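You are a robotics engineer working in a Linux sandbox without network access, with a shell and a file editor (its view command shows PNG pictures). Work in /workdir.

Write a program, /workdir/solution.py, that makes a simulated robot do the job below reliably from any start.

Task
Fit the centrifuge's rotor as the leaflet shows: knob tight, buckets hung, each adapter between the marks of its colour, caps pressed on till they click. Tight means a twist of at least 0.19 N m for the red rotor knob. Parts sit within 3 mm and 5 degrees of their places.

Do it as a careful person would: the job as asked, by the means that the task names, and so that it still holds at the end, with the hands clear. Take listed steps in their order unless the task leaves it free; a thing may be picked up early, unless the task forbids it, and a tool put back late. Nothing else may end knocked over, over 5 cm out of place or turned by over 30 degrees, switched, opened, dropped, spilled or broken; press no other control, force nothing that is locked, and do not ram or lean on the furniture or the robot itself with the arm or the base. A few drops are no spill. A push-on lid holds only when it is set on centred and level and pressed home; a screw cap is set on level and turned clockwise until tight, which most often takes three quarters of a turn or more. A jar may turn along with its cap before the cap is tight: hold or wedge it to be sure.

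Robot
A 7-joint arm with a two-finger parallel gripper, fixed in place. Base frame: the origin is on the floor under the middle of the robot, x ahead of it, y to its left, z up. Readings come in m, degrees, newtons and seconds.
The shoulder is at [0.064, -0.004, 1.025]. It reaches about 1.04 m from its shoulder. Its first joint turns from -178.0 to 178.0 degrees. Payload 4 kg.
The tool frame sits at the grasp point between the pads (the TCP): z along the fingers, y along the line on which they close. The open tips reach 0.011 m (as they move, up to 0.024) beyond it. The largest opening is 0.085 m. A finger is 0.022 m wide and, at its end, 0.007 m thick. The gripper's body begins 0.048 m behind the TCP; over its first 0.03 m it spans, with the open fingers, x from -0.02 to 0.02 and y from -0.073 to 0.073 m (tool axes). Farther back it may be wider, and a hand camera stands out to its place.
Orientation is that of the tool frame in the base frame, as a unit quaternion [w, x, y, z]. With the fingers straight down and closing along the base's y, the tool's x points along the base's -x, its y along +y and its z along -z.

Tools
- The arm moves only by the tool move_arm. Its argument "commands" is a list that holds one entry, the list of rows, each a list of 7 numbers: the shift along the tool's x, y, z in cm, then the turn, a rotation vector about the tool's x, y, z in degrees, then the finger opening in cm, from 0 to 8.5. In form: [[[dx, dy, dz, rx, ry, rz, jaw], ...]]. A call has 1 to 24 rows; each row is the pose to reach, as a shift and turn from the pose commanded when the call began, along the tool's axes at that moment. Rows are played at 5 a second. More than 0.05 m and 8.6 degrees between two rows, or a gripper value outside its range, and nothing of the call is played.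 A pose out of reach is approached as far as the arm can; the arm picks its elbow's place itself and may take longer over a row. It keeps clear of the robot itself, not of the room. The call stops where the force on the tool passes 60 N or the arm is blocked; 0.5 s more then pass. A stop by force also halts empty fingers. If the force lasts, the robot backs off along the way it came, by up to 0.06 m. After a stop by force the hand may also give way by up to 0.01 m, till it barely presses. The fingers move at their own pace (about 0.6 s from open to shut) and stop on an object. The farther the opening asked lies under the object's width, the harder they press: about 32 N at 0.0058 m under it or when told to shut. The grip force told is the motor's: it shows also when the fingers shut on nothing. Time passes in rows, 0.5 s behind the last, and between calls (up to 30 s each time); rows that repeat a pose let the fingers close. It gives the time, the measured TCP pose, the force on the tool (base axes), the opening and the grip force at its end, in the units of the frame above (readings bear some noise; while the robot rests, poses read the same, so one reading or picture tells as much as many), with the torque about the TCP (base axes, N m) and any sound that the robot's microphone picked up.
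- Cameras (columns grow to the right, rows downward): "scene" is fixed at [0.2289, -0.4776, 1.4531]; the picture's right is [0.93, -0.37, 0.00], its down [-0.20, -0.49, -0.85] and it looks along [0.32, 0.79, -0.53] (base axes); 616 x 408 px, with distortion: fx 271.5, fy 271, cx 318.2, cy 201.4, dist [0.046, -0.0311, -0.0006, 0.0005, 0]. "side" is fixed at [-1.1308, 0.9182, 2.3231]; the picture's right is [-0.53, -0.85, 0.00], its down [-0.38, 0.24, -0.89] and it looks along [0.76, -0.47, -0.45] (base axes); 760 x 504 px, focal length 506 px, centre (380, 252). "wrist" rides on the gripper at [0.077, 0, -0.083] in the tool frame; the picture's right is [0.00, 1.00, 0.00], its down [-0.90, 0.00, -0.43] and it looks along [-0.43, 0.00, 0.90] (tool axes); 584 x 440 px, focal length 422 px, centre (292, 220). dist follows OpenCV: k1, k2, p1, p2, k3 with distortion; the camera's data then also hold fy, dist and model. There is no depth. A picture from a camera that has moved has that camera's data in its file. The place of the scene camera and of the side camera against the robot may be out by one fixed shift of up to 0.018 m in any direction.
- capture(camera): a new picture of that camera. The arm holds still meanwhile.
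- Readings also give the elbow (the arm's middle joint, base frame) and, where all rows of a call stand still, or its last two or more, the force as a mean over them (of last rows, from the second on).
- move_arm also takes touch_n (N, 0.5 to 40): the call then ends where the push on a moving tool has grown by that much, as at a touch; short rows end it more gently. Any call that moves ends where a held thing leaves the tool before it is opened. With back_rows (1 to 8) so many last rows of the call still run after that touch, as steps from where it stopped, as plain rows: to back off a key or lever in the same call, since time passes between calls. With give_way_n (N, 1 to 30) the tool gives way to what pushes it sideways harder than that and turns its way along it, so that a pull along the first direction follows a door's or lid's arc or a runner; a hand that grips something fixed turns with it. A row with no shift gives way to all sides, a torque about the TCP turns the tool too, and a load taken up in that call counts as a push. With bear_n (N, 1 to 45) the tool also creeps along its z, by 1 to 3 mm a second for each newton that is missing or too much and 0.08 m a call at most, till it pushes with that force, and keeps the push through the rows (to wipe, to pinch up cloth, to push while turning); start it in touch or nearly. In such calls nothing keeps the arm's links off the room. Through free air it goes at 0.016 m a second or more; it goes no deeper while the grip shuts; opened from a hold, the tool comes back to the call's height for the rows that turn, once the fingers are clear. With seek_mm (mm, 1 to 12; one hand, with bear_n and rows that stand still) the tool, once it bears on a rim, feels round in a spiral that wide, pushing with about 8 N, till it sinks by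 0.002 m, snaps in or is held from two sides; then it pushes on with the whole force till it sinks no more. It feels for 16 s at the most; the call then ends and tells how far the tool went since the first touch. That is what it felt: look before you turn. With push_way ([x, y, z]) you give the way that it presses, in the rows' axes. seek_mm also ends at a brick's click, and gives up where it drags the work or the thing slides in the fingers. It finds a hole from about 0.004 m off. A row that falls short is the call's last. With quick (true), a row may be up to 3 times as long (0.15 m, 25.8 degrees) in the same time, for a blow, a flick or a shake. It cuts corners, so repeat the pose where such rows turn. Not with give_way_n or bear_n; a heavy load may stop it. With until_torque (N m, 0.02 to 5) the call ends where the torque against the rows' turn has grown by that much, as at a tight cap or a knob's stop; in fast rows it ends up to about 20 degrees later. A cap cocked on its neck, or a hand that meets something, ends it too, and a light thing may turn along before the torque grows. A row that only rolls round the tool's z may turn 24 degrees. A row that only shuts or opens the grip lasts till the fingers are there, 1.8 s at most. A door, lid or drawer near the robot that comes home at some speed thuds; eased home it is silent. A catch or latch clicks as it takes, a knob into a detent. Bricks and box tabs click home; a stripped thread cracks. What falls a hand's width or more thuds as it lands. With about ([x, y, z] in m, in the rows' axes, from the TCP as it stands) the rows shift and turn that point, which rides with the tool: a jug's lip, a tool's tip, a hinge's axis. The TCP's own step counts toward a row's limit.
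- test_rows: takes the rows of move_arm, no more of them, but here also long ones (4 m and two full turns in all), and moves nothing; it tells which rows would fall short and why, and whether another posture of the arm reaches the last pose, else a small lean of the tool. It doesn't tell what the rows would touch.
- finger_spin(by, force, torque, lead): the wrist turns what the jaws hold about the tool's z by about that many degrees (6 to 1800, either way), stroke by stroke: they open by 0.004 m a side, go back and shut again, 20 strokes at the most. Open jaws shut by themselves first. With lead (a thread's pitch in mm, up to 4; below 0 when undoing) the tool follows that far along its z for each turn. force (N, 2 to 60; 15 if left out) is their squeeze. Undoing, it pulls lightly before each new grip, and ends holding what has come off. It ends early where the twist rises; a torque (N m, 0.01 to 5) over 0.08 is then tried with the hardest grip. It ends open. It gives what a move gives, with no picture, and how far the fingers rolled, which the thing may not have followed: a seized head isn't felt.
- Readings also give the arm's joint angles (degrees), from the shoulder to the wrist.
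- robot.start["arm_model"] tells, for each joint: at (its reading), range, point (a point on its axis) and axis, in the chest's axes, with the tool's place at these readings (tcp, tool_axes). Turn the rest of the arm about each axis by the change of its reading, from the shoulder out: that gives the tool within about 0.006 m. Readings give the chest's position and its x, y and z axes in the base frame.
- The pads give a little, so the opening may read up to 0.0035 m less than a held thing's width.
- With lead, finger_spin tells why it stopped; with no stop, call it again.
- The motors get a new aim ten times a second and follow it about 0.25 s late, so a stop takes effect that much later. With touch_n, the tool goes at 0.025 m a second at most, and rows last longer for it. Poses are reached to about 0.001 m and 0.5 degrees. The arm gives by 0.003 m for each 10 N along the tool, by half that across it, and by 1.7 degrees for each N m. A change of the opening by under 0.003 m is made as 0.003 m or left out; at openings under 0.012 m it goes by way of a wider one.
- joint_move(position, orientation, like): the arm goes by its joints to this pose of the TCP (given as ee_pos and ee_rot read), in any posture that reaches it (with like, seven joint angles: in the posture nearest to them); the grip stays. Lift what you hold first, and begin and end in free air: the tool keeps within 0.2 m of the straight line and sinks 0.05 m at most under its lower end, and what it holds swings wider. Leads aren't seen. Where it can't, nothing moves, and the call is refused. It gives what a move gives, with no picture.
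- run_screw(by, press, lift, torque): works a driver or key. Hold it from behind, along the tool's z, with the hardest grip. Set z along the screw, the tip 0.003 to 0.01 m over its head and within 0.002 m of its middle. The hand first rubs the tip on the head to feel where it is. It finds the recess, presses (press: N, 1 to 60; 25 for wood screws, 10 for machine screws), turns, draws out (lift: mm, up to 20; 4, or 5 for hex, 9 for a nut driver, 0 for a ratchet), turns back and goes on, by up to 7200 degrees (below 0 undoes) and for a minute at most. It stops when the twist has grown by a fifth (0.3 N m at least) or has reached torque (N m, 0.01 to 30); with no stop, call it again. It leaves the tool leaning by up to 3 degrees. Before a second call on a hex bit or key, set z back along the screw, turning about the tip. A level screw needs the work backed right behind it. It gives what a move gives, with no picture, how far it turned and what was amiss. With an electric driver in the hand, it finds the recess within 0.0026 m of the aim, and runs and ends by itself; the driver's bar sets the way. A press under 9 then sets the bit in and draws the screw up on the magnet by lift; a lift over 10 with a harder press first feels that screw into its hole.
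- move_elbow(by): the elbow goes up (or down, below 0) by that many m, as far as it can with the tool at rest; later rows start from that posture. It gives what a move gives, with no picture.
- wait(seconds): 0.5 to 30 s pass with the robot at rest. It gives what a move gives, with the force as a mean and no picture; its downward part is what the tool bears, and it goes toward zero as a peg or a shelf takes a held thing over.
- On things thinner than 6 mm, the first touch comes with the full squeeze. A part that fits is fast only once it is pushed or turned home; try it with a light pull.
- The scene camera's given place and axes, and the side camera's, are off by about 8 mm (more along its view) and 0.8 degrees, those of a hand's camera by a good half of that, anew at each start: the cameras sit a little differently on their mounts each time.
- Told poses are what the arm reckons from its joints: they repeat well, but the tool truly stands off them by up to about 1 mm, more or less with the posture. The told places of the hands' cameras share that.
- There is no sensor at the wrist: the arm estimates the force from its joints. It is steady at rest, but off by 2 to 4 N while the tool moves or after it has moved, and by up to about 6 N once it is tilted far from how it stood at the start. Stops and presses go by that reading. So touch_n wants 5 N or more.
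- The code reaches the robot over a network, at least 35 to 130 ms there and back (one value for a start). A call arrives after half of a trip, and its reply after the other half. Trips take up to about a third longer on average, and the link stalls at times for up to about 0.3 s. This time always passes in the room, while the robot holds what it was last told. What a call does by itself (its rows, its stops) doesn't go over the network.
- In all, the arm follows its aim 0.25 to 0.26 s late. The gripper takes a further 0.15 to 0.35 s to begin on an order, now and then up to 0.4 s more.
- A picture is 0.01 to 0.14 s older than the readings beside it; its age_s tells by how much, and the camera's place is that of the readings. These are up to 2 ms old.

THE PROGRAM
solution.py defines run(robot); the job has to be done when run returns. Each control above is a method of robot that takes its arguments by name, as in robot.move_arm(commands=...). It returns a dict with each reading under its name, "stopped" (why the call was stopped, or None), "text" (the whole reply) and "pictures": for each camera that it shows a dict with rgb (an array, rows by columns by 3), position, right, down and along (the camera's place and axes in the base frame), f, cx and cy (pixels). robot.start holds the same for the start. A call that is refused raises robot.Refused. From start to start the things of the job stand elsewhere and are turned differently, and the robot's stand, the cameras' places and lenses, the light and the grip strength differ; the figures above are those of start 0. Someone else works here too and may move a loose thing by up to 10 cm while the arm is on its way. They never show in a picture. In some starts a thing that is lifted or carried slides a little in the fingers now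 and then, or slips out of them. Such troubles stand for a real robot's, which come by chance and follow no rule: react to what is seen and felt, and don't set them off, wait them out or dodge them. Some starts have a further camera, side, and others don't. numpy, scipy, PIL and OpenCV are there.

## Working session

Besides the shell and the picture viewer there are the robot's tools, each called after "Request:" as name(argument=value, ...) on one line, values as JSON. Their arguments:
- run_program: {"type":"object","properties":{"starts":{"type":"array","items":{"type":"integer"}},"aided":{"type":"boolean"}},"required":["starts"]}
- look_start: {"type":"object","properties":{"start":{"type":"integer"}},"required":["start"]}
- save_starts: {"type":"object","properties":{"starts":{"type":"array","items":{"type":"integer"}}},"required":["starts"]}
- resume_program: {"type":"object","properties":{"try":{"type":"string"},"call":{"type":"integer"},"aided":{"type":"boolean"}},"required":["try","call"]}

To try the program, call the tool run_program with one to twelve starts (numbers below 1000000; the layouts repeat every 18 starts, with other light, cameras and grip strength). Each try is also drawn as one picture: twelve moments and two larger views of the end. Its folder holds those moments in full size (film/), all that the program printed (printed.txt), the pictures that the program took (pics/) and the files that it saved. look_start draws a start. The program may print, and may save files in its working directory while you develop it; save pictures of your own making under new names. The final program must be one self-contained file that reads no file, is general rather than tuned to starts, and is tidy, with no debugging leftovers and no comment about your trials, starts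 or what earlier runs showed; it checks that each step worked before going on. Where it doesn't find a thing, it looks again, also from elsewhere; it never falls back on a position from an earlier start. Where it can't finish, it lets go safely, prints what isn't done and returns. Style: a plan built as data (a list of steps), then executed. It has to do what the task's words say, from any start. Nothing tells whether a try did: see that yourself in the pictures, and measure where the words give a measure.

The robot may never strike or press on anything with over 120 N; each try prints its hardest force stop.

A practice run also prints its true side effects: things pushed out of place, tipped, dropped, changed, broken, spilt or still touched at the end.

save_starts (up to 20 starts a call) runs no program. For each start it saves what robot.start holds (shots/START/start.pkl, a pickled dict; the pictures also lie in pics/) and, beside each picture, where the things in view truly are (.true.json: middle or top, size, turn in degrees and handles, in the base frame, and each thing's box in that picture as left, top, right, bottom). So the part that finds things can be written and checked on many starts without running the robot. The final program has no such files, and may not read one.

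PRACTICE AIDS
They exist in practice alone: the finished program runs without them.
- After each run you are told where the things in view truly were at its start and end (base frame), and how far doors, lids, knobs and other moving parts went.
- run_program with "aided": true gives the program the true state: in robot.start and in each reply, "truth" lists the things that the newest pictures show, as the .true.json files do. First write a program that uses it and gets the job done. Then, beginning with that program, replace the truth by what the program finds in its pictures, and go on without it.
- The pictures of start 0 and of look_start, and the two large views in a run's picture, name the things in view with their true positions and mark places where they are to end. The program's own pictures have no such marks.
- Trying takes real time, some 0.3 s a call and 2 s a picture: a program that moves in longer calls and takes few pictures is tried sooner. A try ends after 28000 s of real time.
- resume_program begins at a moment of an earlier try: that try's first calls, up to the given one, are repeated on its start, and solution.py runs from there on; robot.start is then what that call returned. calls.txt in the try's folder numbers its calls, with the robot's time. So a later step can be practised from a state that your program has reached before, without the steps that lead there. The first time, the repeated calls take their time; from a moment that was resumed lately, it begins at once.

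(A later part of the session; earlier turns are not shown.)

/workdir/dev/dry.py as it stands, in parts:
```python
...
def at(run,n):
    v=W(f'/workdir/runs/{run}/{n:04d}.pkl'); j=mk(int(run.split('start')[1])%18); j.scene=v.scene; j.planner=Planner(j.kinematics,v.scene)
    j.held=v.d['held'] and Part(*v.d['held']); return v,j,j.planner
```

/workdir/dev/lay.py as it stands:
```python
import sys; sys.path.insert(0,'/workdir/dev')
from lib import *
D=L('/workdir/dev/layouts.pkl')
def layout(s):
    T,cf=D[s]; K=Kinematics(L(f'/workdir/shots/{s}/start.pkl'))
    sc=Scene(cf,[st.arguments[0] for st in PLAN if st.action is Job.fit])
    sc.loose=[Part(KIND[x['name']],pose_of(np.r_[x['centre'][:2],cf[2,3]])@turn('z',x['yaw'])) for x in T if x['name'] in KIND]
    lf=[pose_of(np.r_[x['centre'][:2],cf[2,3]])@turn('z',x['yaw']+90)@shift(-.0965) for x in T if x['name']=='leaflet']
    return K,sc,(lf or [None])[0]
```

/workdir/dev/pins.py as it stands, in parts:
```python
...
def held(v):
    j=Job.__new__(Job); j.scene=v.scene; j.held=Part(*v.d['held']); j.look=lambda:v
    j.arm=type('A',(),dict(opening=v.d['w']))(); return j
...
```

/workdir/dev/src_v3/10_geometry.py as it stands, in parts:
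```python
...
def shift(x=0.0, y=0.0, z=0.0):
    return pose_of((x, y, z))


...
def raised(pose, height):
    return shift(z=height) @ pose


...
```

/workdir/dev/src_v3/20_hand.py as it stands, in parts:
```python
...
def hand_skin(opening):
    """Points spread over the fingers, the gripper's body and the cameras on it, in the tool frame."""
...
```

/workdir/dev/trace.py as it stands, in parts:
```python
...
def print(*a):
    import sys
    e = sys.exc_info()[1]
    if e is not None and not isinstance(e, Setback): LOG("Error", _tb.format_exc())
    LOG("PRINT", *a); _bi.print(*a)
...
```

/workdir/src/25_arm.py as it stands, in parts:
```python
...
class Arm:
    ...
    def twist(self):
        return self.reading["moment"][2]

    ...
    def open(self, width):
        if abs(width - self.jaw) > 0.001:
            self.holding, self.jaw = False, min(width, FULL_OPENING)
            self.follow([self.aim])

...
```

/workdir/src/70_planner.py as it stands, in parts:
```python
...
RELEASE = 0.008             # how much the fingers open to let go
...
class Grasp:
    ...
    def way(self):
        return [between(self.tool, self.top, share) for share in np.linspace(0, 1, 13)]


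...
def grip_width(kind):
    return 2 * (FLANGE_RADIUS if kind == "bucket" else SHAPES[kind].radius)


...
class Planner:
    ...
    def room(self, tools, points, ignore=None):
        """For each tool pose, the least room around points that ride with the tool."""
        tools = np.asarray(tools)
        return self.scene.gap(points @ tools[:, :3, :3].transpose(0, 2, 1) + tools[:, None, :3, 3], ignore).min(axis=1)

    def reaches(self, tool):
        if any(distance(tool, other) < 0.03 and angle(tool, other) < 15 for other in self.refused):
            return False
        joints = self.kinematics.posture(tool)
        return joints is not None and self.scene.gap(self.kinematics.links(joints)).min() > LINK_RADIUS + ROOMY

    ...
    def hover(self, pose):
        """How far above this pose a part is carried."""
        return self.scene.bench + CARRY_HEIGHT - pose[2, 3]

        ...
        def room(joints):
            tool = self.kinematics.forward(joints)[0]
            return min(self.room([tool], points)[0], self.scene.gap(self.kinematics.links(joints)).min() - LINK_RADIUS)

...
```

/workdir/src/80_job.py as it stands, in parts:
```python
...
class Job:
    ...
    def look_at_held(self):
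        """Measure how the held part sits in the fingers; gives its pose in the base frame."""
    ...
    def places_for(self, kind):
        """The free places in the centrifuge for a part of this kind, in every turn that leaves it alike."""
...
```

Request:
run_program(starts=[53,54,55,56,57,58,59,60,61,62,63,64])

```text
start 53: the program ran to its end; ended at 1301 s after 621 calls; force stops 0; side effects: none; picture: runs/024_start53/film.png
truly, at the start (base frame, m): rotor middle [0.292, 0.304, 0.755], turned -20.0 degrees; rotor bucket middle [0.574, 0.001, 0.778], turned -29.0 degrees; yellow tube adapter middle [0.438, 0.431, 0.783], turned 169.0 degrees; rotor bucket middle [0.645, -0.076, 0.778], turned -38.0 degrees; blue tube adapter middle [0.37, 0.459, 0.783], turned -36.0 degrees; rotor bucket middle [0.646, 0.067, 0.778], turned -46.0 degrees; yellow tube adapter middle [0.323, 0.508, 0.783], turned -44.0 degrees; rotor bucket middle [0.691, 0.01, 0.778], turned -35.0 degrees; blue tube adapter middle [0.23, 0.499, 0.783], turned -144.0 degrees; red rotor knob middle [0.153, 0.389, 0.75], turned 85.0 degrees; green bucket cap middle [0.741, 0.245, 0.753], turned -10.0 degrees; green bucket cap middle [0.777, 0.078, 0.753], turned -131.0 degrees; green bucket cap middle [0.741, -0.163, 0.753], turned -39.0 degrees; green bucket cap middle [0.793, -0.048, 0.753], turned 153.0 degrees; swing-out centrifuge lid middle [0.645, 0.344, 1.038], turned to 115.0 degrees (shut 0.0, open 115.0)
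truly, at the end (base frame, m): rotor middle [0.516, 0.209, 0.847], turned -44.0 degrees; rotor bucket middle [0.562, 0.166, 0.828], turned -44.0 degrees; rotor bucket middle [0.473, 0.252, 0.828], turned -44.0 degrees; rotor bucket middle [0.56, 0.253, 0.828], turned -134.0 degrees; rotor bucket middle [0.474, 0.165, 0.828], turned 46.0 degrees; red rotor knob middle [0.516, 0.209, 0.872], turned 31.0 degrees; green bucket cap middle [0.474, 0.165, 0.873], turned 150.0 degrees; green bucket cap middle [0.56, 0.253, 0.873], turned 108.0 degrees; green bucket cap middle [0.562, 0.166, 0.873], turned -21.0 degrees; green bucket cap middle [0.473, 0.252, 0.873], turned 173.0 degrees; swing-out centrifuge lid middle [0.645, 0.344, 1.038], turned to 115.0 degrees (shut 0.0, open 115.0)
truly, parts that move: swing-out centrifuge lid turns from 0 (shut) to 115 (open) degrees: 115 at the start, 115 to 115 on the way, 115 at the end
The knob resists with about 0.45 N m.
hang bucket 2: the part slipped out of the fingers
hang bucket 4: things have moved around the bucket
hang bucket 4: the part slipped out of the fingers
The rotor is fitted.
calls 621 cpu 179

start 54: the program ran to its end; ended at 970 s after 453 calls; force stops 0; side effects: none; picture: runs/024_start54/film.png
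truly, at the start (base frame, m): rotor middle [0.313, 0.303, 0.755], turned 81.0 degrees; rotor bucket middle [0.55, -0.043, 0.778], turned -59.0 degrees; yellow tube adapter middle [0.486, 0.4, 0.783], turned 22.0 degrees; rotor bucket middle [0.584, -0.119, 0.778], turned -47.0 degrees; blue tube adapter middle [0.531, 0.463, 0.783], turned -49.0 degrees; rotor bucket middle [0.609, 0.023, 0.778], turned -42.0 degrees; yellow tube adapter middle [0.397, 0.509, 0.783], turned -61.0 degrees; rotor bucket middle [0.672, -0.065, 0.778], turned -42.0 degrees; blue tube adapter middle [0.331, 0.541, 0.783], turned -64.0 degrees; red rotor knob middle [0.212, 0.402, 0.75], turned -38.0 degrees; green bucket cap middle [0.736, 0.054, 0.753], turned -47.0 degrees; green bucket cap middle [0.832, 0.0, 0.753], turned 119.0 degrees; green bucket cap middle [0.684, -0.23, 0.753], turned 175.0 degrees; green bucket cap middle [0.72, -0.131, 0.753], turned -109.0 degrees; swing-out centrifuge lid middle [0.672, 0.279, 1.038], turned to 115.0 degrees (shut 0.0, open 115.0)
truly, at the end (base frame, m): rotor middle [0.525, 0.164, 0.847], turned 128.0 degrees; rotor bucket middle [0.574, 0.201, 0.828], turned -143.0 degrees; rotor bucket middle [0.477, 0.124, 0.828], turned 37.0 degrees; rotor bucket middle [0.486, 0.211, 0.828], turned -52.0 degrees; rotor bucket middle [0.563, 0.115, 0.828], turned -51.0 degrees; red rotor knob middle [0.524, 0.164, 0.872], turned -80.0 degrees; green bucket cap middle [0.574, 0.201, 0.873], turned -167.0 degrees; green bucket cap middle [0.486, 0.211, 0.873], turned 121.0 degrees; green bucket cap middle [0.477, 0.124, 0.873], turned -148.0 degrees; green bucket cap middle [0.563, 0.115, 0.873], turned -91.0 degrees; swing-out centrifuge lid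 middle [0.672, 0.279, 1.038], turned to 115.0 degrees (shut 0.0, open 115.0)
truly, parts that move: swing-out centrifuge lid turns from 0 (shut) to 115 (open) degrees: 115 at the start, 115 to 115 on the way, 115 at the end
The knob resists with about 0.37 N m.
The rotor is fitted.
calls 453 cpu 113

start 55: the program ran to its end; ended at 970 s after 464 calls; force stops 0; side effects: none; picture: runs/024_start55/film.png
truly, at the start (base frame, m): rotor middle [0.232, 0.474, 0.755], turned -34.0 degrees; rotor bucket middle [0.507, 0.113, 0.778], turned 76.0 degrees; yellow tube adapter middle [0.392, 0.605, 0.783], turned -60.0 degrees; rotor bucket middle [0.567, 0.044, 0.778], turned -48.0 degrees; blue tube adapter middle [0.356, 0.551, 0.783], turned -107.0 degrees; rotor bucket middle [0.581, 0.186, 0.778], turned -53.0 degrees; yellow tube adapter middle [0.22, 0.682, 0.783], turned -73.0 degrees; rotor bucket middle [0.623, 0.105, 0.778], turned -54.0 degrees; blue tube adapter middle [0.145, 0.629, 0.783], turned -43.0 degrees; red rotor knob middle [0.081, 0.575, 0.75], turned -58.0 degrees; green bucket cap middle [0.69, 0.174, 0.753], turned -83.0 degrees; green bucket cap middle [0.661, -0.015, 0.753], turned -62.0 degrees; green bucket cap middle [0.749, 0.101, 0.753], turned -16.0 degrees
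truly, at the end (base frame, m): rotor middle [0.444, 0.343, 0.847], turned -47.0 degrees; rotor bucket middle [0.399, 0.301, 0.828], turned 43.0 degrees; yellow tube adapter middle [0.403, 0.389, 0.837], turned -80.0 degrees; rotor bucket middle [0.489, 0.386, 0.828], turned -137.0 degrees; blue tube adapter middle [0.49, 0.386, 0.837], turned -7.0 degrees; rotor bucket middle [0.486, 0.299, 0.828], turned -47.0 degrees; yellow tube adapter middle [0.486, 0.298, 0.837], turned -112.0 degrees; rotor bucket middle [0.403, 0.389, 0.828], turned -46.0 degrees; blue tube adapter middle [0.4, 0.301, 0.837], turned -83.0 degrees; red rotor knob middle [0.444, 0.343, 0.872], turned -116.0 degrees; green bucket cap middle [0.399, 0.301, 0.873], turned 132.0 degrees; green bucket cap middle [0.486, 0.299, 0.873], turned -83.0 degrees; green bucket cap middle [0.403, 0.389, 0.873], turned 18.0 degrees; green bucket cap middle [0.489, 0.386, 0.873], turned -136.0 degrees; swing-out centrifuge lid middle [0.581, 0.47, 1.038], turned to 115.0 degrees (shut 0.0, open 115.0)
truly, parts that move: swing-out centrifuge lid turns from 0 (shut) to 115 (open) degrees: 115 at the start, 115 to 115 on the way, 115 at the end
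The knob resists with about 0.51 N m.
The rotor is fitted.
calls 464 cpu 107

start 56: the program ran to its end; ended at 941 s after 451 calls; force stops 0; side effects: none; picture: runs/024_start56/film.png
truly, at the start (base frame, m): rotor middle [0.28, 0.507, 0.755], turned 33.0 degrees; rotor bucket middle [0.544, 0.125, 0.778], turned -11.0 degrees; yellow tube adapter middle [0.421, 0.536, 0.783], turned -26.0 degrees; rotor bucket middle [0.589, 0.038, 0.778], turned -50.0 degrees; blue tube adapter middle [0.387, 0.599, 0.783], turned -39.0 degrees; rotor bucket middle [0.608, 0.2, 0.778], turned -39.0 degrees; yellow tube adapter middle [0.317, 0.648, 0.783], turned -43.0 degrees; rotor bucket middle [0.659, 0.097, 0.778], turned -152.0 degrees; blue tube adapter middle [0.215, 0.655, 0.783], turned -74.0 degrees; red rotor knob middle [0.113, 0.552, 0.75], turned -142.0 degrees; green bucket cap middle [0.721, 0.258, 0.753], turned -145.0 degrees; green bucket cap middle [0.731, 0.163, 0.753], turned -73.0 degrees; green bucket cap middle [0.68, -0.053, 0.753], turned -27.0 degrees; green bucket cap middle [0.767, 0.053, 0.753], turned -24.0 degrees
truly, at the end (base frame, m): rotor middle [0.504, 0.349, 0.847], turned -49.0 degrees; rotor bucket middle [0.463, 0.396, 0.828], turned 131.0 degrees; rotor bucket middle [0.457, 0.309, 0.828], turned 41.0 degrees; rotor bucket middle [0.543, 0.302, 0.828], turned -49.0 degrees; rotor bucket middle [0.55, 0.39, 0.828], turned 41.0 degrees; red rotor knob middle [0.505, 0.349, 0.872], turned 179.0 degrees; green bucket cap middle [0.543, 0.302, 0.873], turned -126.0 degrees; green bucket cap middle [0.55, 0.39, 0.873], turned 167.0 degrees; green bucket cap middle [0.457, 0.309, 0.873], turned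 13.0 degrees; green bucket cap middle [0.463, 0.396, 0.873], turned 16.0 degrees; swing-out centrifuge lid middle [0.646, 0.472, 1.038], turned to 115.0 degrees (shut 0.0, open 115.0)
truly, parts that move: swing-out centrifuge lid turns from 0 (shut) to 115 (open) degrees: 115 at the start, 115 to 115 on the way, 115 at the end
The knob resists with about 0.36 N m.
The rotor is fitted.
calls 451 cpu 113

start 57: the program ran to its end; ended at 945 s after 465 calls; force stops 0; side effects: none; picture: runs/024_start57/film.png
truly, at the start (base frame, m): rotor middle [0.3, 0.433, 0.755], turned 142.0 degrees; rotor bucket middle [0.565, 0.058, 0.778], turned 87.0 degrees; yellow tube adapter middle [0.435, 0.492, 0.783], turned -59.0 degrees; rotor bucket middle [0.614, -0.022, 0.778], turned -58.0 degrees; blue tube adapter middle [0.394, 0.544, 0.783], turned 134.0 degrees; rotor bucket middle [0.643, 0.119, 0.778], turned 123.0 degrees; yellow tube adapter middle [0.345, 0.651, 0.783], turned -58.0 degrees; rotor bucket middle [0.689, 0.06, 0.778], turned -43.0 degrees; blue tube adapter middle [0.234, 0.561, 0.783], turned -54.0 degrees; red rotor knob middle [0.129, 0.486, 0.75], turned 94.0 degrees; green bucket cap middle [0.71, 0.175, 0.753], turned 8.0 degrees; green bucket cap middle [0.817, 0.117, 0.753], turned -53.0 degrees; green bucket cap middle [0.655, -0.114, 0.753], turned -58.0 degrees; green bucket cap middle [0.778, -0.03, 0.753], turned -76.0 degrees
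truly, at the end (base frame, m): rotor middle [0.506, 0.284, 0.847], turned 133.0 degrees; rotor bucket middle [0.461, 0.242, 0.828], turned 42.0 degrees; rotor bucket middle [0.551, 0.327, 0.828], turned -137.0 degrees; rotor bucket middle [0.465, 0.33, 0.828], turned 133.0 degrees; rotor bucket middle [0.549, 0.239, 0.828], turned -47.0 degrees; red rotor knob middle [0.506, 0.284, 0.872], turned 55.0 degrees; green bucket cap middle [0.549, 0.239, 0.873], turned 48.0 degrees; green bucket cap middle [0.465, 0.33, 0.873], turned -53.0 degrees; green bucket cap middle [0.461, 0.242, 0.873], turned -19.0 degrees; green bucket cap middle [0.551, 0.327, 0.873], turned 164.0 degrees; swing-out centrifuge lid middle [0.648, 0.406, 1.038], turned to 115.0 degrees (shut 0.0, open 115.0)
truly, parts that move: swing-out centrifuge lid turns from 0 (shut) to 115 (open) degrees: 115 at the start, 115 to 115 on the way, 115 at the end
set the rotor on the spindle: things have moved around the rotor
The knob resists with about 0.52 N m.
The rotor is fitted.
calls 465 cpu 122

start 58: the program ran to its end; ended at 971 s after 464 calls; force stops 0; side effects: none; picture: runs/024_start58/film.png
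truly, at the start (base frame, m): rotor middle [0.168, 0.458, 0.755], turned -38.0 degrees; rotor bucket middle [0.455, 0.141, 0.778], turned 98.0 degrees; yellow tube adapter middle [0.33, 0.594, 0.783], turned -71.0 degrees; rotor bucket middle [0.552, 0.069, 0.778], turned 49.0 degrees; blue tube adapter middle [0.231, 0.586, 0.783], turned -43.0 degrees; rotor bucket middle [0.538, 0.194, 0.778], turned -59.0 degrees; yellow tube adapter middle [0.178, 0.632, 0.783], turned -5.0 degrees; rotor bucket middle [0.602, 0.13, 0.778], turned -46.0 degrees; blue tube adapter middle [0.083, 0.606, 0.783], turned -160.0 degrees; red rotor knob middle [0.039, 0.519, 0.75], turned -66.0 degrees; green bucket cap middle [0.612, 0.283, 0.753], turned -37.0 degrees; green bucket cap middle [0.692, 0.195, 0.753], turned -51.0 degrees; green bucket cap middle [0.589, -0.022, 0.753], turned -43.0 degrees; green bucket cap middle [0.724, 0.105, 0.753], turned -34.0 degrees; swing-out centrifuge lid middle [0.513, 0.486, 1.038], turned to 115.0 degrees (shut 0.0, open 115.0)
truly, at the end (base frame, m): rotor middle [0.391, 0.343, 0.847], turned -41.0 degrees; rotor bucket middle [0.431, 0.389, 0.828], turned 49.0 degrees; yellow tube adapter middle [0.438, 0.302, 0.837], turned -131.0 degrees; rotor bucket middle [0.35, 0.296, 0.828], turned 49.0 degrees; blue tube adapter middle [0.431, 0.389, 0.837], turned 136.0 degrees; rotor bucket middle [0.343, 0.383, 0.828], turned -42.0 degrees; yellow tube adapter middle [0.343, 0.384, 0.837], turned -25.0 degrees; rotor bucket middle [0.438, 0.302, 0.828], turned -40.0 degrees; blue tube adapter middle [0.351, 0.296, 0.837], turned 158.0 degrees; red rotor knob middle [0.391, 0.343, 0.872], turned -116.0 degrees; green bucket cap middle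 [0.438, 0.302, 0.873], turned 23.0 degrees; green bucket cap middle [0.343, 0.383, 0.873], turned -33.0 degrees; green bucket cap middle [0.35, 0.296, 0.873], turned -3.0 degrees; green bucket cap middle [0.431, 0.389, 0.873], turned -154.0 degrees; swing-out centrifuge lid middle [0.513, 0.486, 1.038], turned to 115.0 degrees (shut 0.0, open 115.0)
truly, parts that move: swing-out centrifuge lid turns from 0 (shut) to 115 (open) degrees: 115 at the start, 115 to 115 on the way, 115 at the end
The knob resists with about 0.45 N m.
set cap 2 on: things have moved around the cap
The rotor is fitted.
calls 464 cpu 120

start 59: the program ran to its end; ended at 1018 s after 498 calls; force stops 0; side effects: none; picture: runs/024_start59/film.png
truly, at the start (base frame, m): rotor middle [0.229, 0.437, 0.755], turned 35.0 degrees; rotor bucket middle [0.472, 0.044, 0.778], turned -57.0 degrees; rotor bucket middle [0.536, -0.026, 0.778], turned -50.0 degrees; blue tube adapter middle [0.373, 0.643, 0.783], turned 55.0 degrees; rotor bucket middle [0.548, 0.141, 0.778], turned -61.0 degrees; yellow tube adapter middle [0.275, 0.679, 0.783], turned -46.0 degrees; rotor bucket middle [0.605, 0.061, 0.778], turned -18.0 degrees; blue tube adapter middle [0.161, 0.614, 0.783], turned -76.0 degrees; red rotor knob middle [0.095, 0.535, 0.75], turned -74.0 degrees; green bucket cap middle [0.685, 0.252, 0.753], turned 34.0 degrees; green bucket cap middle [0.69, 0.124, 0.753], turned -40.0 degrees; green bucket cap middle [0.622, -0.059, 0.753], turned -42.0 degrees; green bucket cap middle [0.766, 0.035, 0.753], turned -46.0 degrees; swing-out centrifuge lid middle [0.587, 0.429, 1.038], turned to 115.0 degrees (shut 0.0, open 115.0)
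truly, at the end (base frame, m): rotor middle [0.444, 0.308, 0.847], turned -48.0 degrees; rotor bucket middle [0.398, 0.267, 0.828], turned 42.0 degrees; rotor bucket middle [0.403, 0.354, 0.828], turned -47.0 degrees; rotor bucket middle [0.485, 0.262, 0.828], turned -48.0 degrees; rotor bucket middle [0.49, 0.35, 0.828], turned -138.0 degrees; red rotor knob middle [0.444, 0.308, 0.872], turned -134.0 degrees; green bucket cap middle [0.403, 0.354, 0.873], turned 115.0 degrees; green bucket cap middle [0.49, 0.35, 0.873], turned -160.0 degrees; green bucket cap middle [0.398, 0.267, 0.873], turned -2.0 degrees; green bucket cap middle [0.485, 0.262, 0.873], turned -31.0 degrees; swing-out centrifuge lid middle [0.587, 0.429, 1.038], turned to 115.0 degrees (shut 0.0, open 115.0)
truly, parts that move: swing-out centrifuge lid turns from 0 (shut) to 115 (open) degrees: 115 at the start, 10.6 to 115 on the way, 115 at the end
The knob resists with about 0.46 N m.
The rotor is fitted.
calls 498 cpu 117

start 60: the program ran to its end; ended at 931 s after 454 calls; force stops 0; side effects: none; picture: runs/024_start60/film.png
truly, at the start (base frame, m): rotor middle [0.287, 0.455, 0.755], turned -24.0 degrees; rotor bucket middle [0.555, 0.106, 0.778], turned -35.0 degrees; yellow tube adapter middle [0.402, 0.539, 0.783], turned -46.0 degrees; rotor bucket middle [0.608, 0.053, 0.778], turned -45.0 degrees; blue tube adapter middle [0.356, 0.573, 0.783], turned -39.0 degrees; rotor bucket middle [0.614, 0.225, 0.778], turned -170.0 degrees; yellow tube adapter middle [0.231, 0.68, 0.783], turned 107.0 degrees; rotor bucket middle [0.671, 0.12, 0.778], turned -55.0 degrees; blue tube adapter middle [0.199, 0.607, 0.783], turned -116.0 degrees;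 red rotor knob middle [0.133, 0.505, 0.75], turned -52.0 degrees; green bucket cap middle [0.758, 0.327, 0.753], turned -73.0 degrees; green bucket cap middle [0.808, 0.182, 0.753], turned -73.0 degrees; green bucket cap middle [0.734, -0.009, 0.753], turned 136.0 degrees; green bucket cap middle [0.775, 0.08, 0.753], turned 66.0 degrees
truly, at the end (base frame, m): rotor middle [0.499, 0.347, 0.847], turned -44.0 degrees; rotor bucket middle [0.457, 0.301, 0.828], turned 47.0 degrees; rotor bucket middle [0.544, 0.305, 0.828], turned -45.0 degrees; rotor bucket middle [0.542, 0.391, 0.828], turned 48.0 degrees; rotor bucket middle [0.454, 0.39, 0.828], turned -42.0 degrees; red rotor knob middle [0.499, 0.346, 0.872], turned -86.0 degrees; green bucket cap middle [0.457, 0.301, 0.873], turned -116.0 degrees; green bucket cap middle [0.454, 0.389, 0.873], turned -32.0 degrees; green bucket cap middle [0.544, 0.305, 0.873], turned 156.0 degrees; green bucket cap middle [0.542, 0.391, 0.873], turned -54.0 degrees; swing-out centrifuge lid middle [0.627, 0.483, 1.038], turned to 115.0 degrees (shut 0.0, open 115.0)
truly, parts that move: swing-out centrifuge lid turns from 0 (shut) to 115 (open) degrees: 115 at the start, 115 to 115 on the way, 115 at the end
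The knob resists with about 0.46 N m.
The rotor is fitted.
calls 454 cpu 102

start 61: the program ran to its end; ended at 1031 s after 502 calls; force stops 0; side effects: none; picture: runs/024_start61/film.png
truly, at the start (base frame, m): rotor middle [0.233, 0.425, 0.755], turned -64.0 degrees; rotor bucket middle [0.473, 0.008, 0.778], turned -50.0 degrees; yellow tube adapter middle [0.377, 0.497, 0.783], turned -77.0 degrees; rotor bucket middle [0.53, -0.035, 0.778], turned -50.0 degrees; blue tube adapter middle [0.339, 0.571, 0.783], turned -72.0 degrees; rotor bucket middle [0.535, 0.075, 0.778], turned -69.0 degrees; yellow tube adapter middle [0.281, 0.63, 0.783], turned -138.0 degrees; rotor bucket middle [0.622, 0.04, 0.778], turned -64.0 degrees; blue tube adapter middle [0.15, 0.595, 0.783], turned -69.0 degrees; red rotor knob middle [0.06, 0.508, 0.75], turned -52.0 degrees; green bucket cap middle [0.685, 0.24, 0.753], turned -66.0 degrees; green bucket cap middle [0.586, 0.186, 0.753], turned -62.0 degrees; green bucket cap middle [0.592, -0.094, 0.753], turned 154.0 degrees; green bucket cap middle [0.716, -0.054, 0.753], turned -39.0 degrees; swing-out centrifuge lid middle [0.583, 0.392, 1.038], turned to 115.0 degrees (shut 0.0, open 115.0)
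truly, at the end (base frame, m): rotor middle [0.438, 0.272, 0.847], turned -51.0 degrees; rotor bucket middle [0.486, 0.311, 0.828], turned -142.0 degrees; rotor bucket middle [0.39, 0.234, 0.828], turned 38.0 degrees; rotor bucket middle [0.477, 0.223, 0.828], turned -51.0 degrees; rotor bucket middle [0.4, 0.32, 0.828], turned -50.0 degrees; red rotor knob middle [0.438, 0.272, 0.872], turned -112.0 degrees; green bucket cap middle [0.477, 0.223, 0.873], turned -166.0 degrees; green bucket cap middle [0.39, 0.234, 0.873], turned -3.0 degrees; green bucket cap middle [0.4, 0.32, 0.873], turned -126.0 degrees; green bucket cap middle [0.486, 0.311, 0.873], turned -160.0 degrees; swing-out centrifuge lid middle [0.583, 0.392, 1.038], turned to 115.0 degrees (shut 0.0, open 115.0)
truly, parts that move: swing-out centrifuge lid turns from 0 (shut) to 115 (open) degrees: 115 at the start, 115 to 115 on the way, 115 at the end
The knob resists with about 0.58 N m.
set cap 2 on: things have moved around the cap
The rotor is fitted.
calls 502 cpu 141

start 62: the program ran to its end; ended at 1085 s after 552 calls; force stops 0; side effects: none; picture: runs/024_start62/film.png
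truly, at the start (base frame, m): rotor middle [0.205, 0.504, 0.755], turned -47.0 degrees; rotor bucket middle [0.476, 0.16, 0.778], turned -53.0 degrees; yellow tube adapter middle [0.347, 0.577, 0.783], turned -58.0 degrees; rotor bucket middle [0.565, 0.076, 0.778], turned -46.0 degrees; blue tube adapter middle [0.42, 0.646, 0.783], turned -56.0 degrees; rotor bucket middle [0.538, 0.217, 0.778], turned -39.0 degrees; yellow tube adapter middle [0.248, 0.729, 0.783], turned -57.0 degrees; rotor bucket middle [0.604, 0.152, 0.778], turned -43.0 degrees; blue tube adapter middle [0.125, 0.614, 0.783], turned 151.0 degrees; red rotor knob middle [0.023, 0.532, 0.75], turned -38.0 degrees; green bucket cap middle [0.623, 0.252, 0.753], turned -51.0 degrees; green bucket cap middle [0.7, 0.358, 0.753], turned 26.0 degrees; green bucket cap middle [0.626, -0.011, 0.753], turned -59.0 degrees; green bucket cap middle [0.72, 0.212, 0.753], turned -25.0 degrees; swing-out centrifuge lid middle [0.561, 0.49, 1.038], turned to 115.0 degrees (shut 0.0, open 115.0)
truly, at the end (base frame, m): rotor middle [0.429, 0.357, 0.847], turned -44.0 degrees; rotor bucket middle [0.472, 0.402, 0.828], turned -134.0 degrees; rotor bucket middle [0.386, 0.313, 0.828], turned 45.0 degrees; rotor bucket middle [0.473, 0.313, 0.828], turned -43.0 degrees; red rotor knob middle [0.429, 0.357, 0.872], turned -113.0 degrees; green bucket cap middle [0.473, 0.313, 0.873], turned 8.0 degrees; green bucket cap middle [0.385, 0.4, 0.873], turned 146.0 degrees; green bucket cap middle [0.386, 0.313, 0.873], turned -19.0 degrees; green bucket cap middle [0.472, 0.402, 0.873], turned 150.0 degrees; swing-out centrifuge lid middle [0.561, 0.49, 1.038], turned to 115.0 degrees (shut 0.0, open 115.0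)
truly, parts that move: swing-out centrifuge lid turns from 0 (shut) to 115 (open) degrees: 115 at the start, 10.9 to 115 on the way, 115 at the end
The knob resists with about 0.48 N m.
put yellow adapter 2 between the yellow marks: the part slipped out of the fingers
The rotor is fitted.
calls 552 cpu 127

start 63: the program ran to its end; ended at 1391 s after 765 calls; force stops 0; side effects: none; picture: runs/024_start63/film.png
truly, at the start (base frame, m): rotor middle [0.242, 0.416, 0.755], turned -70.0 degrees; rotor bucket middle [0.461, 0.051, 0.778], turned -7.0 degrees; yellow tube adapter middle [0.398, 0.497, 0.783], turned -61.0 degrees; rotor bucket middle [0.539, -0.026, 0.778], turned -50.0 degrees; blue tube adapter middle [0.368, 0.571, 0.783], turned -149.0 degrees; rotor bucket middle [0.56, 0.128, 0.778], turned -27.0 degrees; yellow tube adapter middle [0.247, 0.643, 0.783], turned -59.0 degrees; rotor bucket middle [0.629, 0.042, 0.778], turned -57.0 degrees; blue tube adapter middle [0.192, 0.615, 0.783], turned -41.0 degrees; red rotor knob middle [0.13, 0.537, 0.75], turned -20.0 degrees; green bucket cap middle [0.698, 0.246, 0.753], turned -45.0 degrees; green bucket cap middle [0.724, 0.083, 0.753], turned -46.0 degrees; green bucket cap middle [0.59, -0.11, 0.753], turned -36.0 degrees; green bucket cap middle [0.708, -0.064, 0.753], turned 20.0 degrees
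truly, at the end (base frame, m): rotor middle [0.452, 0.275, 0.847], turned -51.0 degrees; rotor bucket middle [0.403, 0.237, 0.828], turned 39.0 degrees; yellow tube adapter middle [0.411, 0.322, 0.837], turned -104.0 degrees; rotor bucket middle [0.49, 0.227, 0.828], turned -50.0 degrees; blue tube adapter middle [0.501, 0.316, 0.837], turned 31.0 degrees; rotor bucket middle [0.501, 0.315, 0.828], turned -141.0 degrees; yellow tube adapter middle [0.49, 0.227, 0.837], turned -100.0 degrees; rotor bucket middle [0.412, 0.323, 0.828], turned -51.0 degrees; blue tube adapter middle [0.402, 0.236, 0.837], turned -80.0 degrees; red rotor knob middle [0.452, 0.275, 0.872], turned -62.0 degrees; green bucket cap middle [0.412, 0.323, 0.873], turned 15.0 degrees; green bucket cap middle [0.501, 0.315, 0.873], turned 173.0 degrees; green bucket cap middle [0.403, 0.237, 0.873], turned 3.0 degrees; green bucket cap middle [0.49, 0.227, 0.873], turned 40.0 degrees; swing-out centrifuge lid middle [0.598, 0.392, 1.038], turned to 115.0 degrees (shut 0.0, open 115.0); leaflet middle [0.506, 0.693, 0.873], turned -40.0 degrees
truly, parts that move: swing-out centrifuge lid turns from 0 (shut) to 115 (open) degrees: 115 at the start, 115 to 115 on the way, 115 at the end
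The knob resists with about 0.42 N m.
hang bucket 1: the bucket has shifted in the fingers
hang bucket 1: the bucket has shifted in the fingers
hang bucket 1: the bucket has shifted in the fingers
hang bucket 1: the bucket has shifted in the fingers
hang bucket 1: the bucket has shifted in the fingers
hang bucket 1: the bucket has shifted in the fingers
hang bucket 1: the bucket has shifted in the fingers
hang bucket 1: the bucket has shifted in the fingers
hang bucket 1: the bucket has shifted in the fingers
hang bucket 3: the bucket has shifted in the fingers
hang bucket 3: the bucket has shifted in the fingers
hang bucket 4: the bucket has shifted in the fingers
The rotor is fitted.
calls 765 cpu 218

start 64: the program ran to its end; ended at 989 s after 468 calls; force stops 0; side effects: none; picture: runs/024_start64/film.png
truly, at the start (base frame, m): rotor middle [0.291, 0.34, 0.755], turned -48.0 degrees; rotor bucket middle [0.556, 0.021, 0.778], turned -49.0 degrees; yellow tube adapter middle [0.432, 0.477, 0.783], turned -56.0 degrees; rotor bucket middle [0.593, -0.046, 0.778], turned -64.0 degrees; blue tube adapter middle [0.373, 0.509, 0.783], turned -27.0 degrees; rotor bucket middle [0.602, 0.102, 0.778], turned -44.0 degrees; yellow tube adapter middle [0.45, 0.554, 0.783], turned -61.0 degrees; rotor bucket middle [0.656, 0.051, 0.778], turned -59.0 degrees; blue tube adapter middle [0.235, 0.485, 0.783], turned -36.0 degrees; red rotor knob middle [0.138, 0.486, 0.75], turned -44.0 degrees; green bucket cap middle [0.759, 0.268, 0.753], turned 37.0 degrees; green bucket cap middle [0.773, 0.111, 0.753], turned -70.0 degrees; green bucket cap middle [0.679, -0.087, 0.753], turned -65.0 degrees; green bucket cap middle [0.822, 0.024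, 0.753], turned -65.0 degrees
truly, at the end (base frame, m): rotor middle [0.496, 0.241, 0.847], turned -45.0 degrees; rotor bucket middle [0.454, 0.286, 0.828], turned -46.0 degrees; yellow tube adapter middle [0.541, 0.198, 0.837], turned -75.0 degrees; rotor bucket middle [0.453, 0.199, 0.828], turned 45.0 degrees; blue tube adapter middle [0.54, 0.287, 0.837], turned -167.0 degrees; rotor bucket middle [0.54, 0.287, 0.828], turned -135.0 degrees; yellow tube adapter middle [0.454, 0.285, 0.837], turned -80.0 degrees; rotor bucket middle [0.541, 0.198, 0.828], turned -46.0 degrees; blue tube adapter middle [0.453, 0.198, 0.837], turned -76.0 degrees; red rotor knob middle [0.496, 0.241, 0.872], turned -82.0 degrees; green bucket cap middle [0.453, 0.199, 0.873], turned -142.0 degrees; green bucket cap middle [0.54, 0.287, 0.873], turned 170.0 degrees; green bucket cap middle [0.454, 0.286, 0.873], turned -45.0 degrees; green bucket cap middle [0.541, 0.198, 0.873], turned -45.0 degrees; swing-out centrifuge lid middle [0.636, 0.367, 1.038], turned to 115.0 degrees (shut 0.0, open 115.0)
truly, parts that move: swing-out centrifuge lid turns from 0 (shut) to 115 (open) degrees: 115 at the start, 115 to 115 on the way, 115 at the end
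The knob resists with about 0.54 N m.
hang bucket 1: things have moved around the bucket
The rotor is fitted.
calls 468 cpu 128
```

```bash
cd /workdir; grep -n "STEP hang\|PRINT\|grasp bucket\|held bucket\|share" runs/024_start63/log.txt | sed -n 1,75p | cut -c1-190
```

```text
50:   share 1.0
54:   share 1.0
58:   share 1.0
64:   share 0.91
91:   share 0.95
95:   share 0.98
99:   share 1.0
105:   share 1.0
154:PRINT The knob resists with about 0.42 N m.
155:STEP hang bucket 1
156:   grasp bucket [  -7. -183.   38.] merit 11.2 lean 0 twist 62 open 0.066 away [0.   0.   0.17]
157:   grasp bucket [-132. -181.   38.] merit 11.4 lean 0 twist 54 open 0.066 away [ 0.   -0.    0.17]
158:   grasp bucket [-120. -290.   38.] merit 12.0 lean 0 twist 4 open 0.066 away [-0.    0.    0.17]
159:   grasp bucket [  -6. -293.   38.] merit 12.0 lean 0 twist 1 open 0.066 away [ 0.   -0.    0.17]
175:   share 0.82
176:   held bucket in cf [  -6.7 -292.2  171.9    0.1   -0.4  -98.2] in hand [ 0.9 -0.  41.4] [-0.5 -0.1]
177:PRINT hang bucket 1: the bucket has shifted in the fingers
180:   share 0.84
181:   held bucket in cf [ -14.8 -304.5  170.    -0.1    0.6  -98.6] in hand [ 1.3 -0.  41. ] [-0.1 -0. ]
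184:   share 0.82
185:   held bucket in cf [ -14.7 -304.4    6.8   -0.     0.1  -98.6] in hand [ 1.3 -0.  41. ] [-0.1 -0. ]
189:   share 0.79
190:   held bucket in cf [ -16.4 -303.9   -0.5   -0.9    1.2  -98.6] in hand [ 0.   0.1 41.4] [ 1.1 -0.5]
197:STEP hang bucket 1
198:   grasp bucket [  -7. -183.   38.] merit 11.2 lean 0 twist 61 open 0.066 away [0.   0.   0.17]
199:   grasp bucket [-133. -181.   38.] merit 11.4 lean 0 twist 55 open 0.066 away [-0.   -0.    0.17]
200:   grasp bucket [-121. -290.   38.] merit 12.0 lean 0 twist 3 open 0.066 away [ 0.   -0.    0.17]
201:   grasp bucket [ -15. -305.   38.] merit 12.0 lean 0 twist 0 open 0.066 away [ 0.   -0.    0.17]
217:   share 0.86
218:   held bucket in cf [ -15.2 -304.   171.3   -0.1   -0.5  -98.4] in hand [ 1.   0.1 41.3] [-0.4 -0.3]
219:PRINT hang bucket 1: the bucket has shifted in the fingers
222:   share 0.87
223:   held bucket in cf [ -14.7 -304.1  169.5   -0.1    0.   -98.4] in hand [ 1.   0.1 41.3] [-0.4 -0.3]
226:   share 0.86
227:   held bucket in cf [ -15.1 -303.8    6.7   -0.1    0.   -98.5] in hand [ 1.   0.  41.3] [-0.4 -0.2]
231:   share 0.79
232:   held bucket in cf [ -16.4 -303.7   -0.7   -0.8    0.8  -98.4] in hand [ 0.4  0.2 41.6] [ 0.5 -0.6]
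239:STEP hang bucket 1
240:   grasp bucket [-120. -290.   38.] merit 12.0 lean 0 twist 3 open 0.066 away [0.   0.   0.17]
241:   grasp bucket [  -7. -183.   38.] merit 11.3 lean 0 twist 52 open 0.066 away [0.   0.   0.17]
242:   grasp bucket [-133. -181.   38.] merit 11.4 lean 0 twist 56 open 0.066 away [0.   0.   0.17]
243:   grasp bucket [ -13. -305.   38.] merit 12.0 lean 0 twist 0 open 0.066 away [0.   0.   0.17]
259:   share 0.83
260:   held bucket in cf [ -14.4 -304.7  171.9   -0.4   -0.3  -97.8] in hand [ 0.7  0.1 41.2] [-0.3 -0.4]
261:PRINT hang bucket 1: the bucket has shifted in the fingers
264:   share 0.83
265:   held bucket in cf [ -14.7 -303.9  169.5    0.     0.5  -98.7] in hand [ 0.8  0.1 41. ] [-0.  -0.4]
268:   share 0.86
269:   held bucket in cf [ -14.5 -304.4    7.7    0.2    0.1  -98.7] in hand [ 1.1  0.1 40.9] [-0.1 -0.4]
273:   share 0.83
274:   held bucket in cf [ -15.9 -303.5   -0.1   -0.4    1.2  -98.7] in hand [ 0.1  0.2 41.2] [ 0.9 -0.6]
281:STEP hang bucket 1
282:   grasp bucket [-120. -290.   38.] merit 12.0 lean 0 twist 4 open 0.066 away [ 0.   -0.    0.17]
283:   grasp bucket [  -7. -182.   38.] merit 11.2 lean 0 twist 62 open 0.066 away [0.   0.   0.17]
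284:   grasp bucket [-132. -181.   38.] merit 11.4 lean 0 twist 55 open 0.066 away [0.   0.   0.17]
285:   grasp bucket [ -14. -304.   38.] merit 12.0 lean 0 twist 0 open 0.066 away [0.   0.   0.17]
301:   share 0.86
302:   held bucket in cf [ -14.3 -303.3  171.5   -0.1   -0.1  -98.7] in hand [ 1.   0.  41.3] [-0.3 -0.2]
303:PRINT hang bucket 1: the bucket has shifted in the fingers
306:   share 0.85
307:   held bucket in cf [ -15.2 -304.3  169.4   -0.    -0.2  -98.7] in hand [ 0.9  0.  41.4] [-0.4 -0.2]
310:   share 0.87
311:   held bucket in cf [ -14.7 -304.6    7.1    0.    -0.2  -98.7] in hand [ 0.9 -0.  41.4] [-0.4 -0.2]
315:   share 0.83
316:   held bucket in cf [ -16.6 -304.3   -1.    -0.9    0.8  -98.7] in hand [-0.3  0.3 42. ] [ 0.6 -0.7]
323:STEP hang bucket 1
324:   grasp bucket [-120. -290.   38.] merit 12.0 lean 0 twist 3 open 0.066 away [0.   0.   0.17]
325:   grasp bucket [  -7. -182.   38.] merit 11.2 lean 0 twist 61 open 0.066 away [0.   0.   0.17]
326:   grasp bucket [-132. -181.   38.] merit 11.4 lean 0 twist 55 open 0.066 away [0.   0.   0.17]
327:   grasp bucket [ -14. -305.   38.] merit 12.0 lean 0 twist 0 open 0.066 away [ 0.   -0.    0.17]
343:   share 0.82
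344:   held bucket in cf [ -14.4 -304.6  171.6   -0.1   -0.4  -98.6] in hand [ 1.1  0.1 41.2] [-0.4 -0.3]
345:PRINT hang bucket 1: the bucket has shifted in the fingers
348:   share 0.82
349:   held bucket in cf [ -14.6 -304.4  168.6   -0.2    0.   -98.6] in hand [ 1.1  0.1 41.3] [-0.6 -0.4]
```

```bash
cd /workdir; sed -n 160,180p runs/024_start63/log.txt | cut -c1-200; cat > /tmp/t.py <<'E'
import sys; sys.path.insert(0,'/workdir/dev')
from dry import *
import re
log=open('/workdir/runs/024_start63/log.txt').read()
for n in re.findall(r"^(\d+) capture .*look_at_held.*\n.*\n +held bucket.*\nPRINT",log,re.M)[::3]:
    v,j,P=at('024_start63',int(n)); print(n, len(P.scene.fitted))
    goals=j.places_for('bucket'); hand=hand_skin(grip_width('bucket')+RELEASE)
    for dx in (0,0.001):
      for g in goals:
        tool=raised(g.pose,g.slack)@inv(shift(dx)@j.held.pose); way=[raised(tool,h) for h in np.linspace(0,P.hover(g.pose),5)]
        print(dx,g.seat,round(P.twist(tool)),(P.room(way,hand)*1000).round(1),P.reaches(way[0]),P.reaches(way[-1]))
E
OMP_NUM_THREADS=1 python /tmp/t.py
```

```text
115 joint_move  t 382.6 [0.6298, 0.0426, 0.9927] F [-2.3, -0.7, 0.7] M 0.01 w 0.0851 q [4, 38, 0, 61, 0, 80, -1]  
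116 move_arm  t 383.7 [0.6296, 0.0424, 0.9925] F [-2.2, -1.2, 0.2] M 0.01 w 0.066 q [4, 38, 0, 61, 0, 80, -1]  
117 capture ['take', 'come_down', 'watch']
   loose buc(-7,-182) buc(-133,-180) buc(-120,-289) buc(-6,-292) cap(-133,-386) cap(-11,-425) blu(9,427) cap(173,-176) cap(92,-320) blu(118,283) yel(95,207) yel(68,414) missing {}
118 move_arm  t 386.6 [0.629, 0.0427, 0.8596] F [-3.2, -0.8, 2.8] M 0.01 w 0.066 q [4, 45, 0, 74, 0, 61, -1]  
119 capture ['take', 'come_down', 'watch']
   loose buc(-7,-292) cap(-133,-386) cap(-11,-425) buc(-7,-182) buc(-133,-180) buc(-120,-289) blu(9,427) cap(173,-176) cap(92,-320) blu(118,283) yel(95,207) yel(68,414) missing {}
120 move_arm {'touch_n': 7} t 390.3 [0.6287, 0.0428, 0.8204] F [-1.9, -0.3, 1.7] M 0.16 w 0.066 q [4, 48, 0, 77, 0, 56, -1]  
121 capture ['take', 'come_down', 'watch']
   loose buc(-7,-292) cap(-133,-386) cap(-11,-425) buc(-7,-182) buc(-133,-180) buc(-120,-289) blu(9,427) cap(173,-176) cap(92,-320) blu(118,283) yel(95,207) yel(68,414) missing {}
122 move_arm  t 394.9 [0.6287, 0.0427, 0.8205] F [-1.9, -0.5, 2.1] M 0.15 w 0.0495 q [4, 48, 0, 77, 0, 56, -1]  
123 move_arm  t 395.6 [0.6284, 0.0425, 0.8261] F [-1.9, 0.0, 0.7] M -0.09 w 0.0495 q [4, 47, 0, 76, 0, 56, -1]  
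124 move_arm  t 396.4 [0.6286, 0.0425, 0.826] F [-1.9, 0.1, 0.9] M -0.1 w 0.0495 q [4, 47, 0, 76, 0, 56, -1]  
125 move_arm  t 398.4 [0.6293, 0.0428, 0.9928] F [-1.5, 1.2, 0.6] M 0.09 w 0.0495 q [4, 38, 0, 61, 0, 80, -1]  
126 capture ['take', 'g', 'look_at_held']
   share 0.82
   held bucket in cf [  -6.7 -292.2  171.9    0.1   -0.4  -98.2] in hand [ 0.9 -0.  41.4] [-0.5 -0.1]
PRINT hang bucket 1: the bucket has shifted in the fingers
127 joint_move  t 399.6 [0.6312, 0.0281, 0.9905] F [-1.9, -0.2, 0.8] M 0.21 w 0.0495 q [3, 39, 0, 60, 0, 81, 0]  
128 capture ['put', 'g', 'look_at_held']
   share 0.84
126 2
0 0 16 [ 3.6 14.4 24.6 55.1 83.2] True True
0 0 164 [ 3.6 14.4 24.6 55.1 85.6] True True
0 1 66 [-9.4 -1.5 11.4 24.3 37.2] True True
0 1 114 [-9.4 -1.5 11.4 24.3 37.2] True True
0 2 149 [ 3.6 15.8 24.6 55.1 85.6] True True
0 2 31 [ 3.6 15.8 24.6 55.1 84.4] True True
0 3 113 [ 3.6 15.1 24.6 55.1 85.6] True True
0 3 67 [ 3.6 15.1 24.6 55.1 85.6] True True
0.001 0 16 [ 3.6 14.8 24.6 55.1 84. ] True True
0.001 0 164 [ 3.6 14.  24.6 55.1 85.6] True True
0.001 1 66 [-9.  -1.1 11.8 24.7 37.6] True True
0.001 1 114 [-9.9 -1.9 11.  23.9 36.8] True True
0.001 2 149 [ 3.6 16.2 24.6 55.1 85.6] True True
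0.001 2 31 [ 3.6 15.5 24.6 55.1 85.3] True True
0.001 3 113 [ 3.6 15.5 24.6 55.1 85.6] True True
0.001 3 68 [ 3.6 14.8 24.6 55.1 85.6] True True
198 2
0 0 15 [ 3.6 14.3 24.6 55.1 83. ] True True
0 0 165 [ 3.6 14.3 24.6 55.1 85.6] True True
0 1 67 [-9.5 -1.6 11.3 24.2 37.1] True True
0 1 113 [-9.5 -1.6 11.3 24.2 37.1] True True
0 2 150 [ 3.6 15.8 24.6 55.1 85.6] True True
0 2 30 [ 3.6 15.8 24.6 55.1 84.3] True True
0 3 112 [ 3.6 15.1 24.6 55.1 85.6] True True
0 3 68 [ 3.6 15.1 24.6 55.1 85.6] True True
0.001 0 15 [ 3.6 14.7 24.6 55.1 83.8] True True
0.001 0 165 [ 3.6 14.  24.6 55.1 85.6] True True
0.001 1 67 [-9.1 -1.2 11.7 24.6 37.5] True True
0.001 1 113 [-9.9 -2.  10.9 23.8 36.7] True True
0.001 2 150 [ 3.6 16.2 24.6 55.1 85.6] True True
0.001 2 30 [ 3.6 15.4 24.6 55.1 85.1] True True
0.001 3 112 [ 3.6 15.4 24.6 55.1 85.6] True True
0.001 3 68 [ 3.6 14.7 24.6 55.1 85.6] True True
270 2
0 0 16 [ 3.6 14.4 24.6 55.1 83.4] True True
0 0 164 [ 3.6 14.4 24.6 55.1 85.6] True True
0 1 66 [-9.3 -1.4 11.5 24.4 37.2] True True
0 1 114 [-9.3 -1.4 11.5 24.4 37.2] True True
0 2 149 [ 3.6 15.9 24.6 55.1 85.6] True True
0 2 31 [ 3.6 15.9 24.6 55.1 84.7] True True
0 3 113 [ 3.6 15.2 24.6 55.1 85.6] True True
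0 3 67 [ 3.6 15.2 24.6 55.1 85.6] True True
0.001 0 16 [ 3.6 14.8 24.6 55.1 84.2] True True
0.001 0 164 [ 3.6 14.1 24.6 55.1 85.6] True True
0.001 1 66 [-8.9 -1.  11.9 24.8 37.7] True True
0.001 1 114 [-9.8 -1.8 11.  23.9 36.8] True True
0.001 2 149 [ 3.6 16.3 24.6 55.1 85.6] True True
0.001 2 31 [ 3.6 15.5 24.6 55.1 85.5] True True
0.001 3 113 [ 3.6 15.6 24.6 55.1 85.6] True True
0.001 3 67 [ 3.6 14.8 24.6 55.1 85.6] True True
394 4
0 0 26 [ 3.6 16.5 24.6 55.1 85.6] True True
0 0 154 [ 3.6 16.5 24.6 55.1 85.6] True True
0 3 123 [ 3.6 17.2 24.6 55.1 85.6] True True
0 3 57 [ 3.6 17.2 24.6 55.1 85.6] True True
0.001 0 26 [ 3.6 17.  24.6 55.1 85.6] True True
0.001 0 154 [ 3.6 16.  24.6 55.1 85.6] True True
0.001 3 123 [ 3.6 17.7 24.6 55.1 85.6] True True
0.001 3 57 [ 3.6 16.7 24.6 55.1 85.6] True True
```

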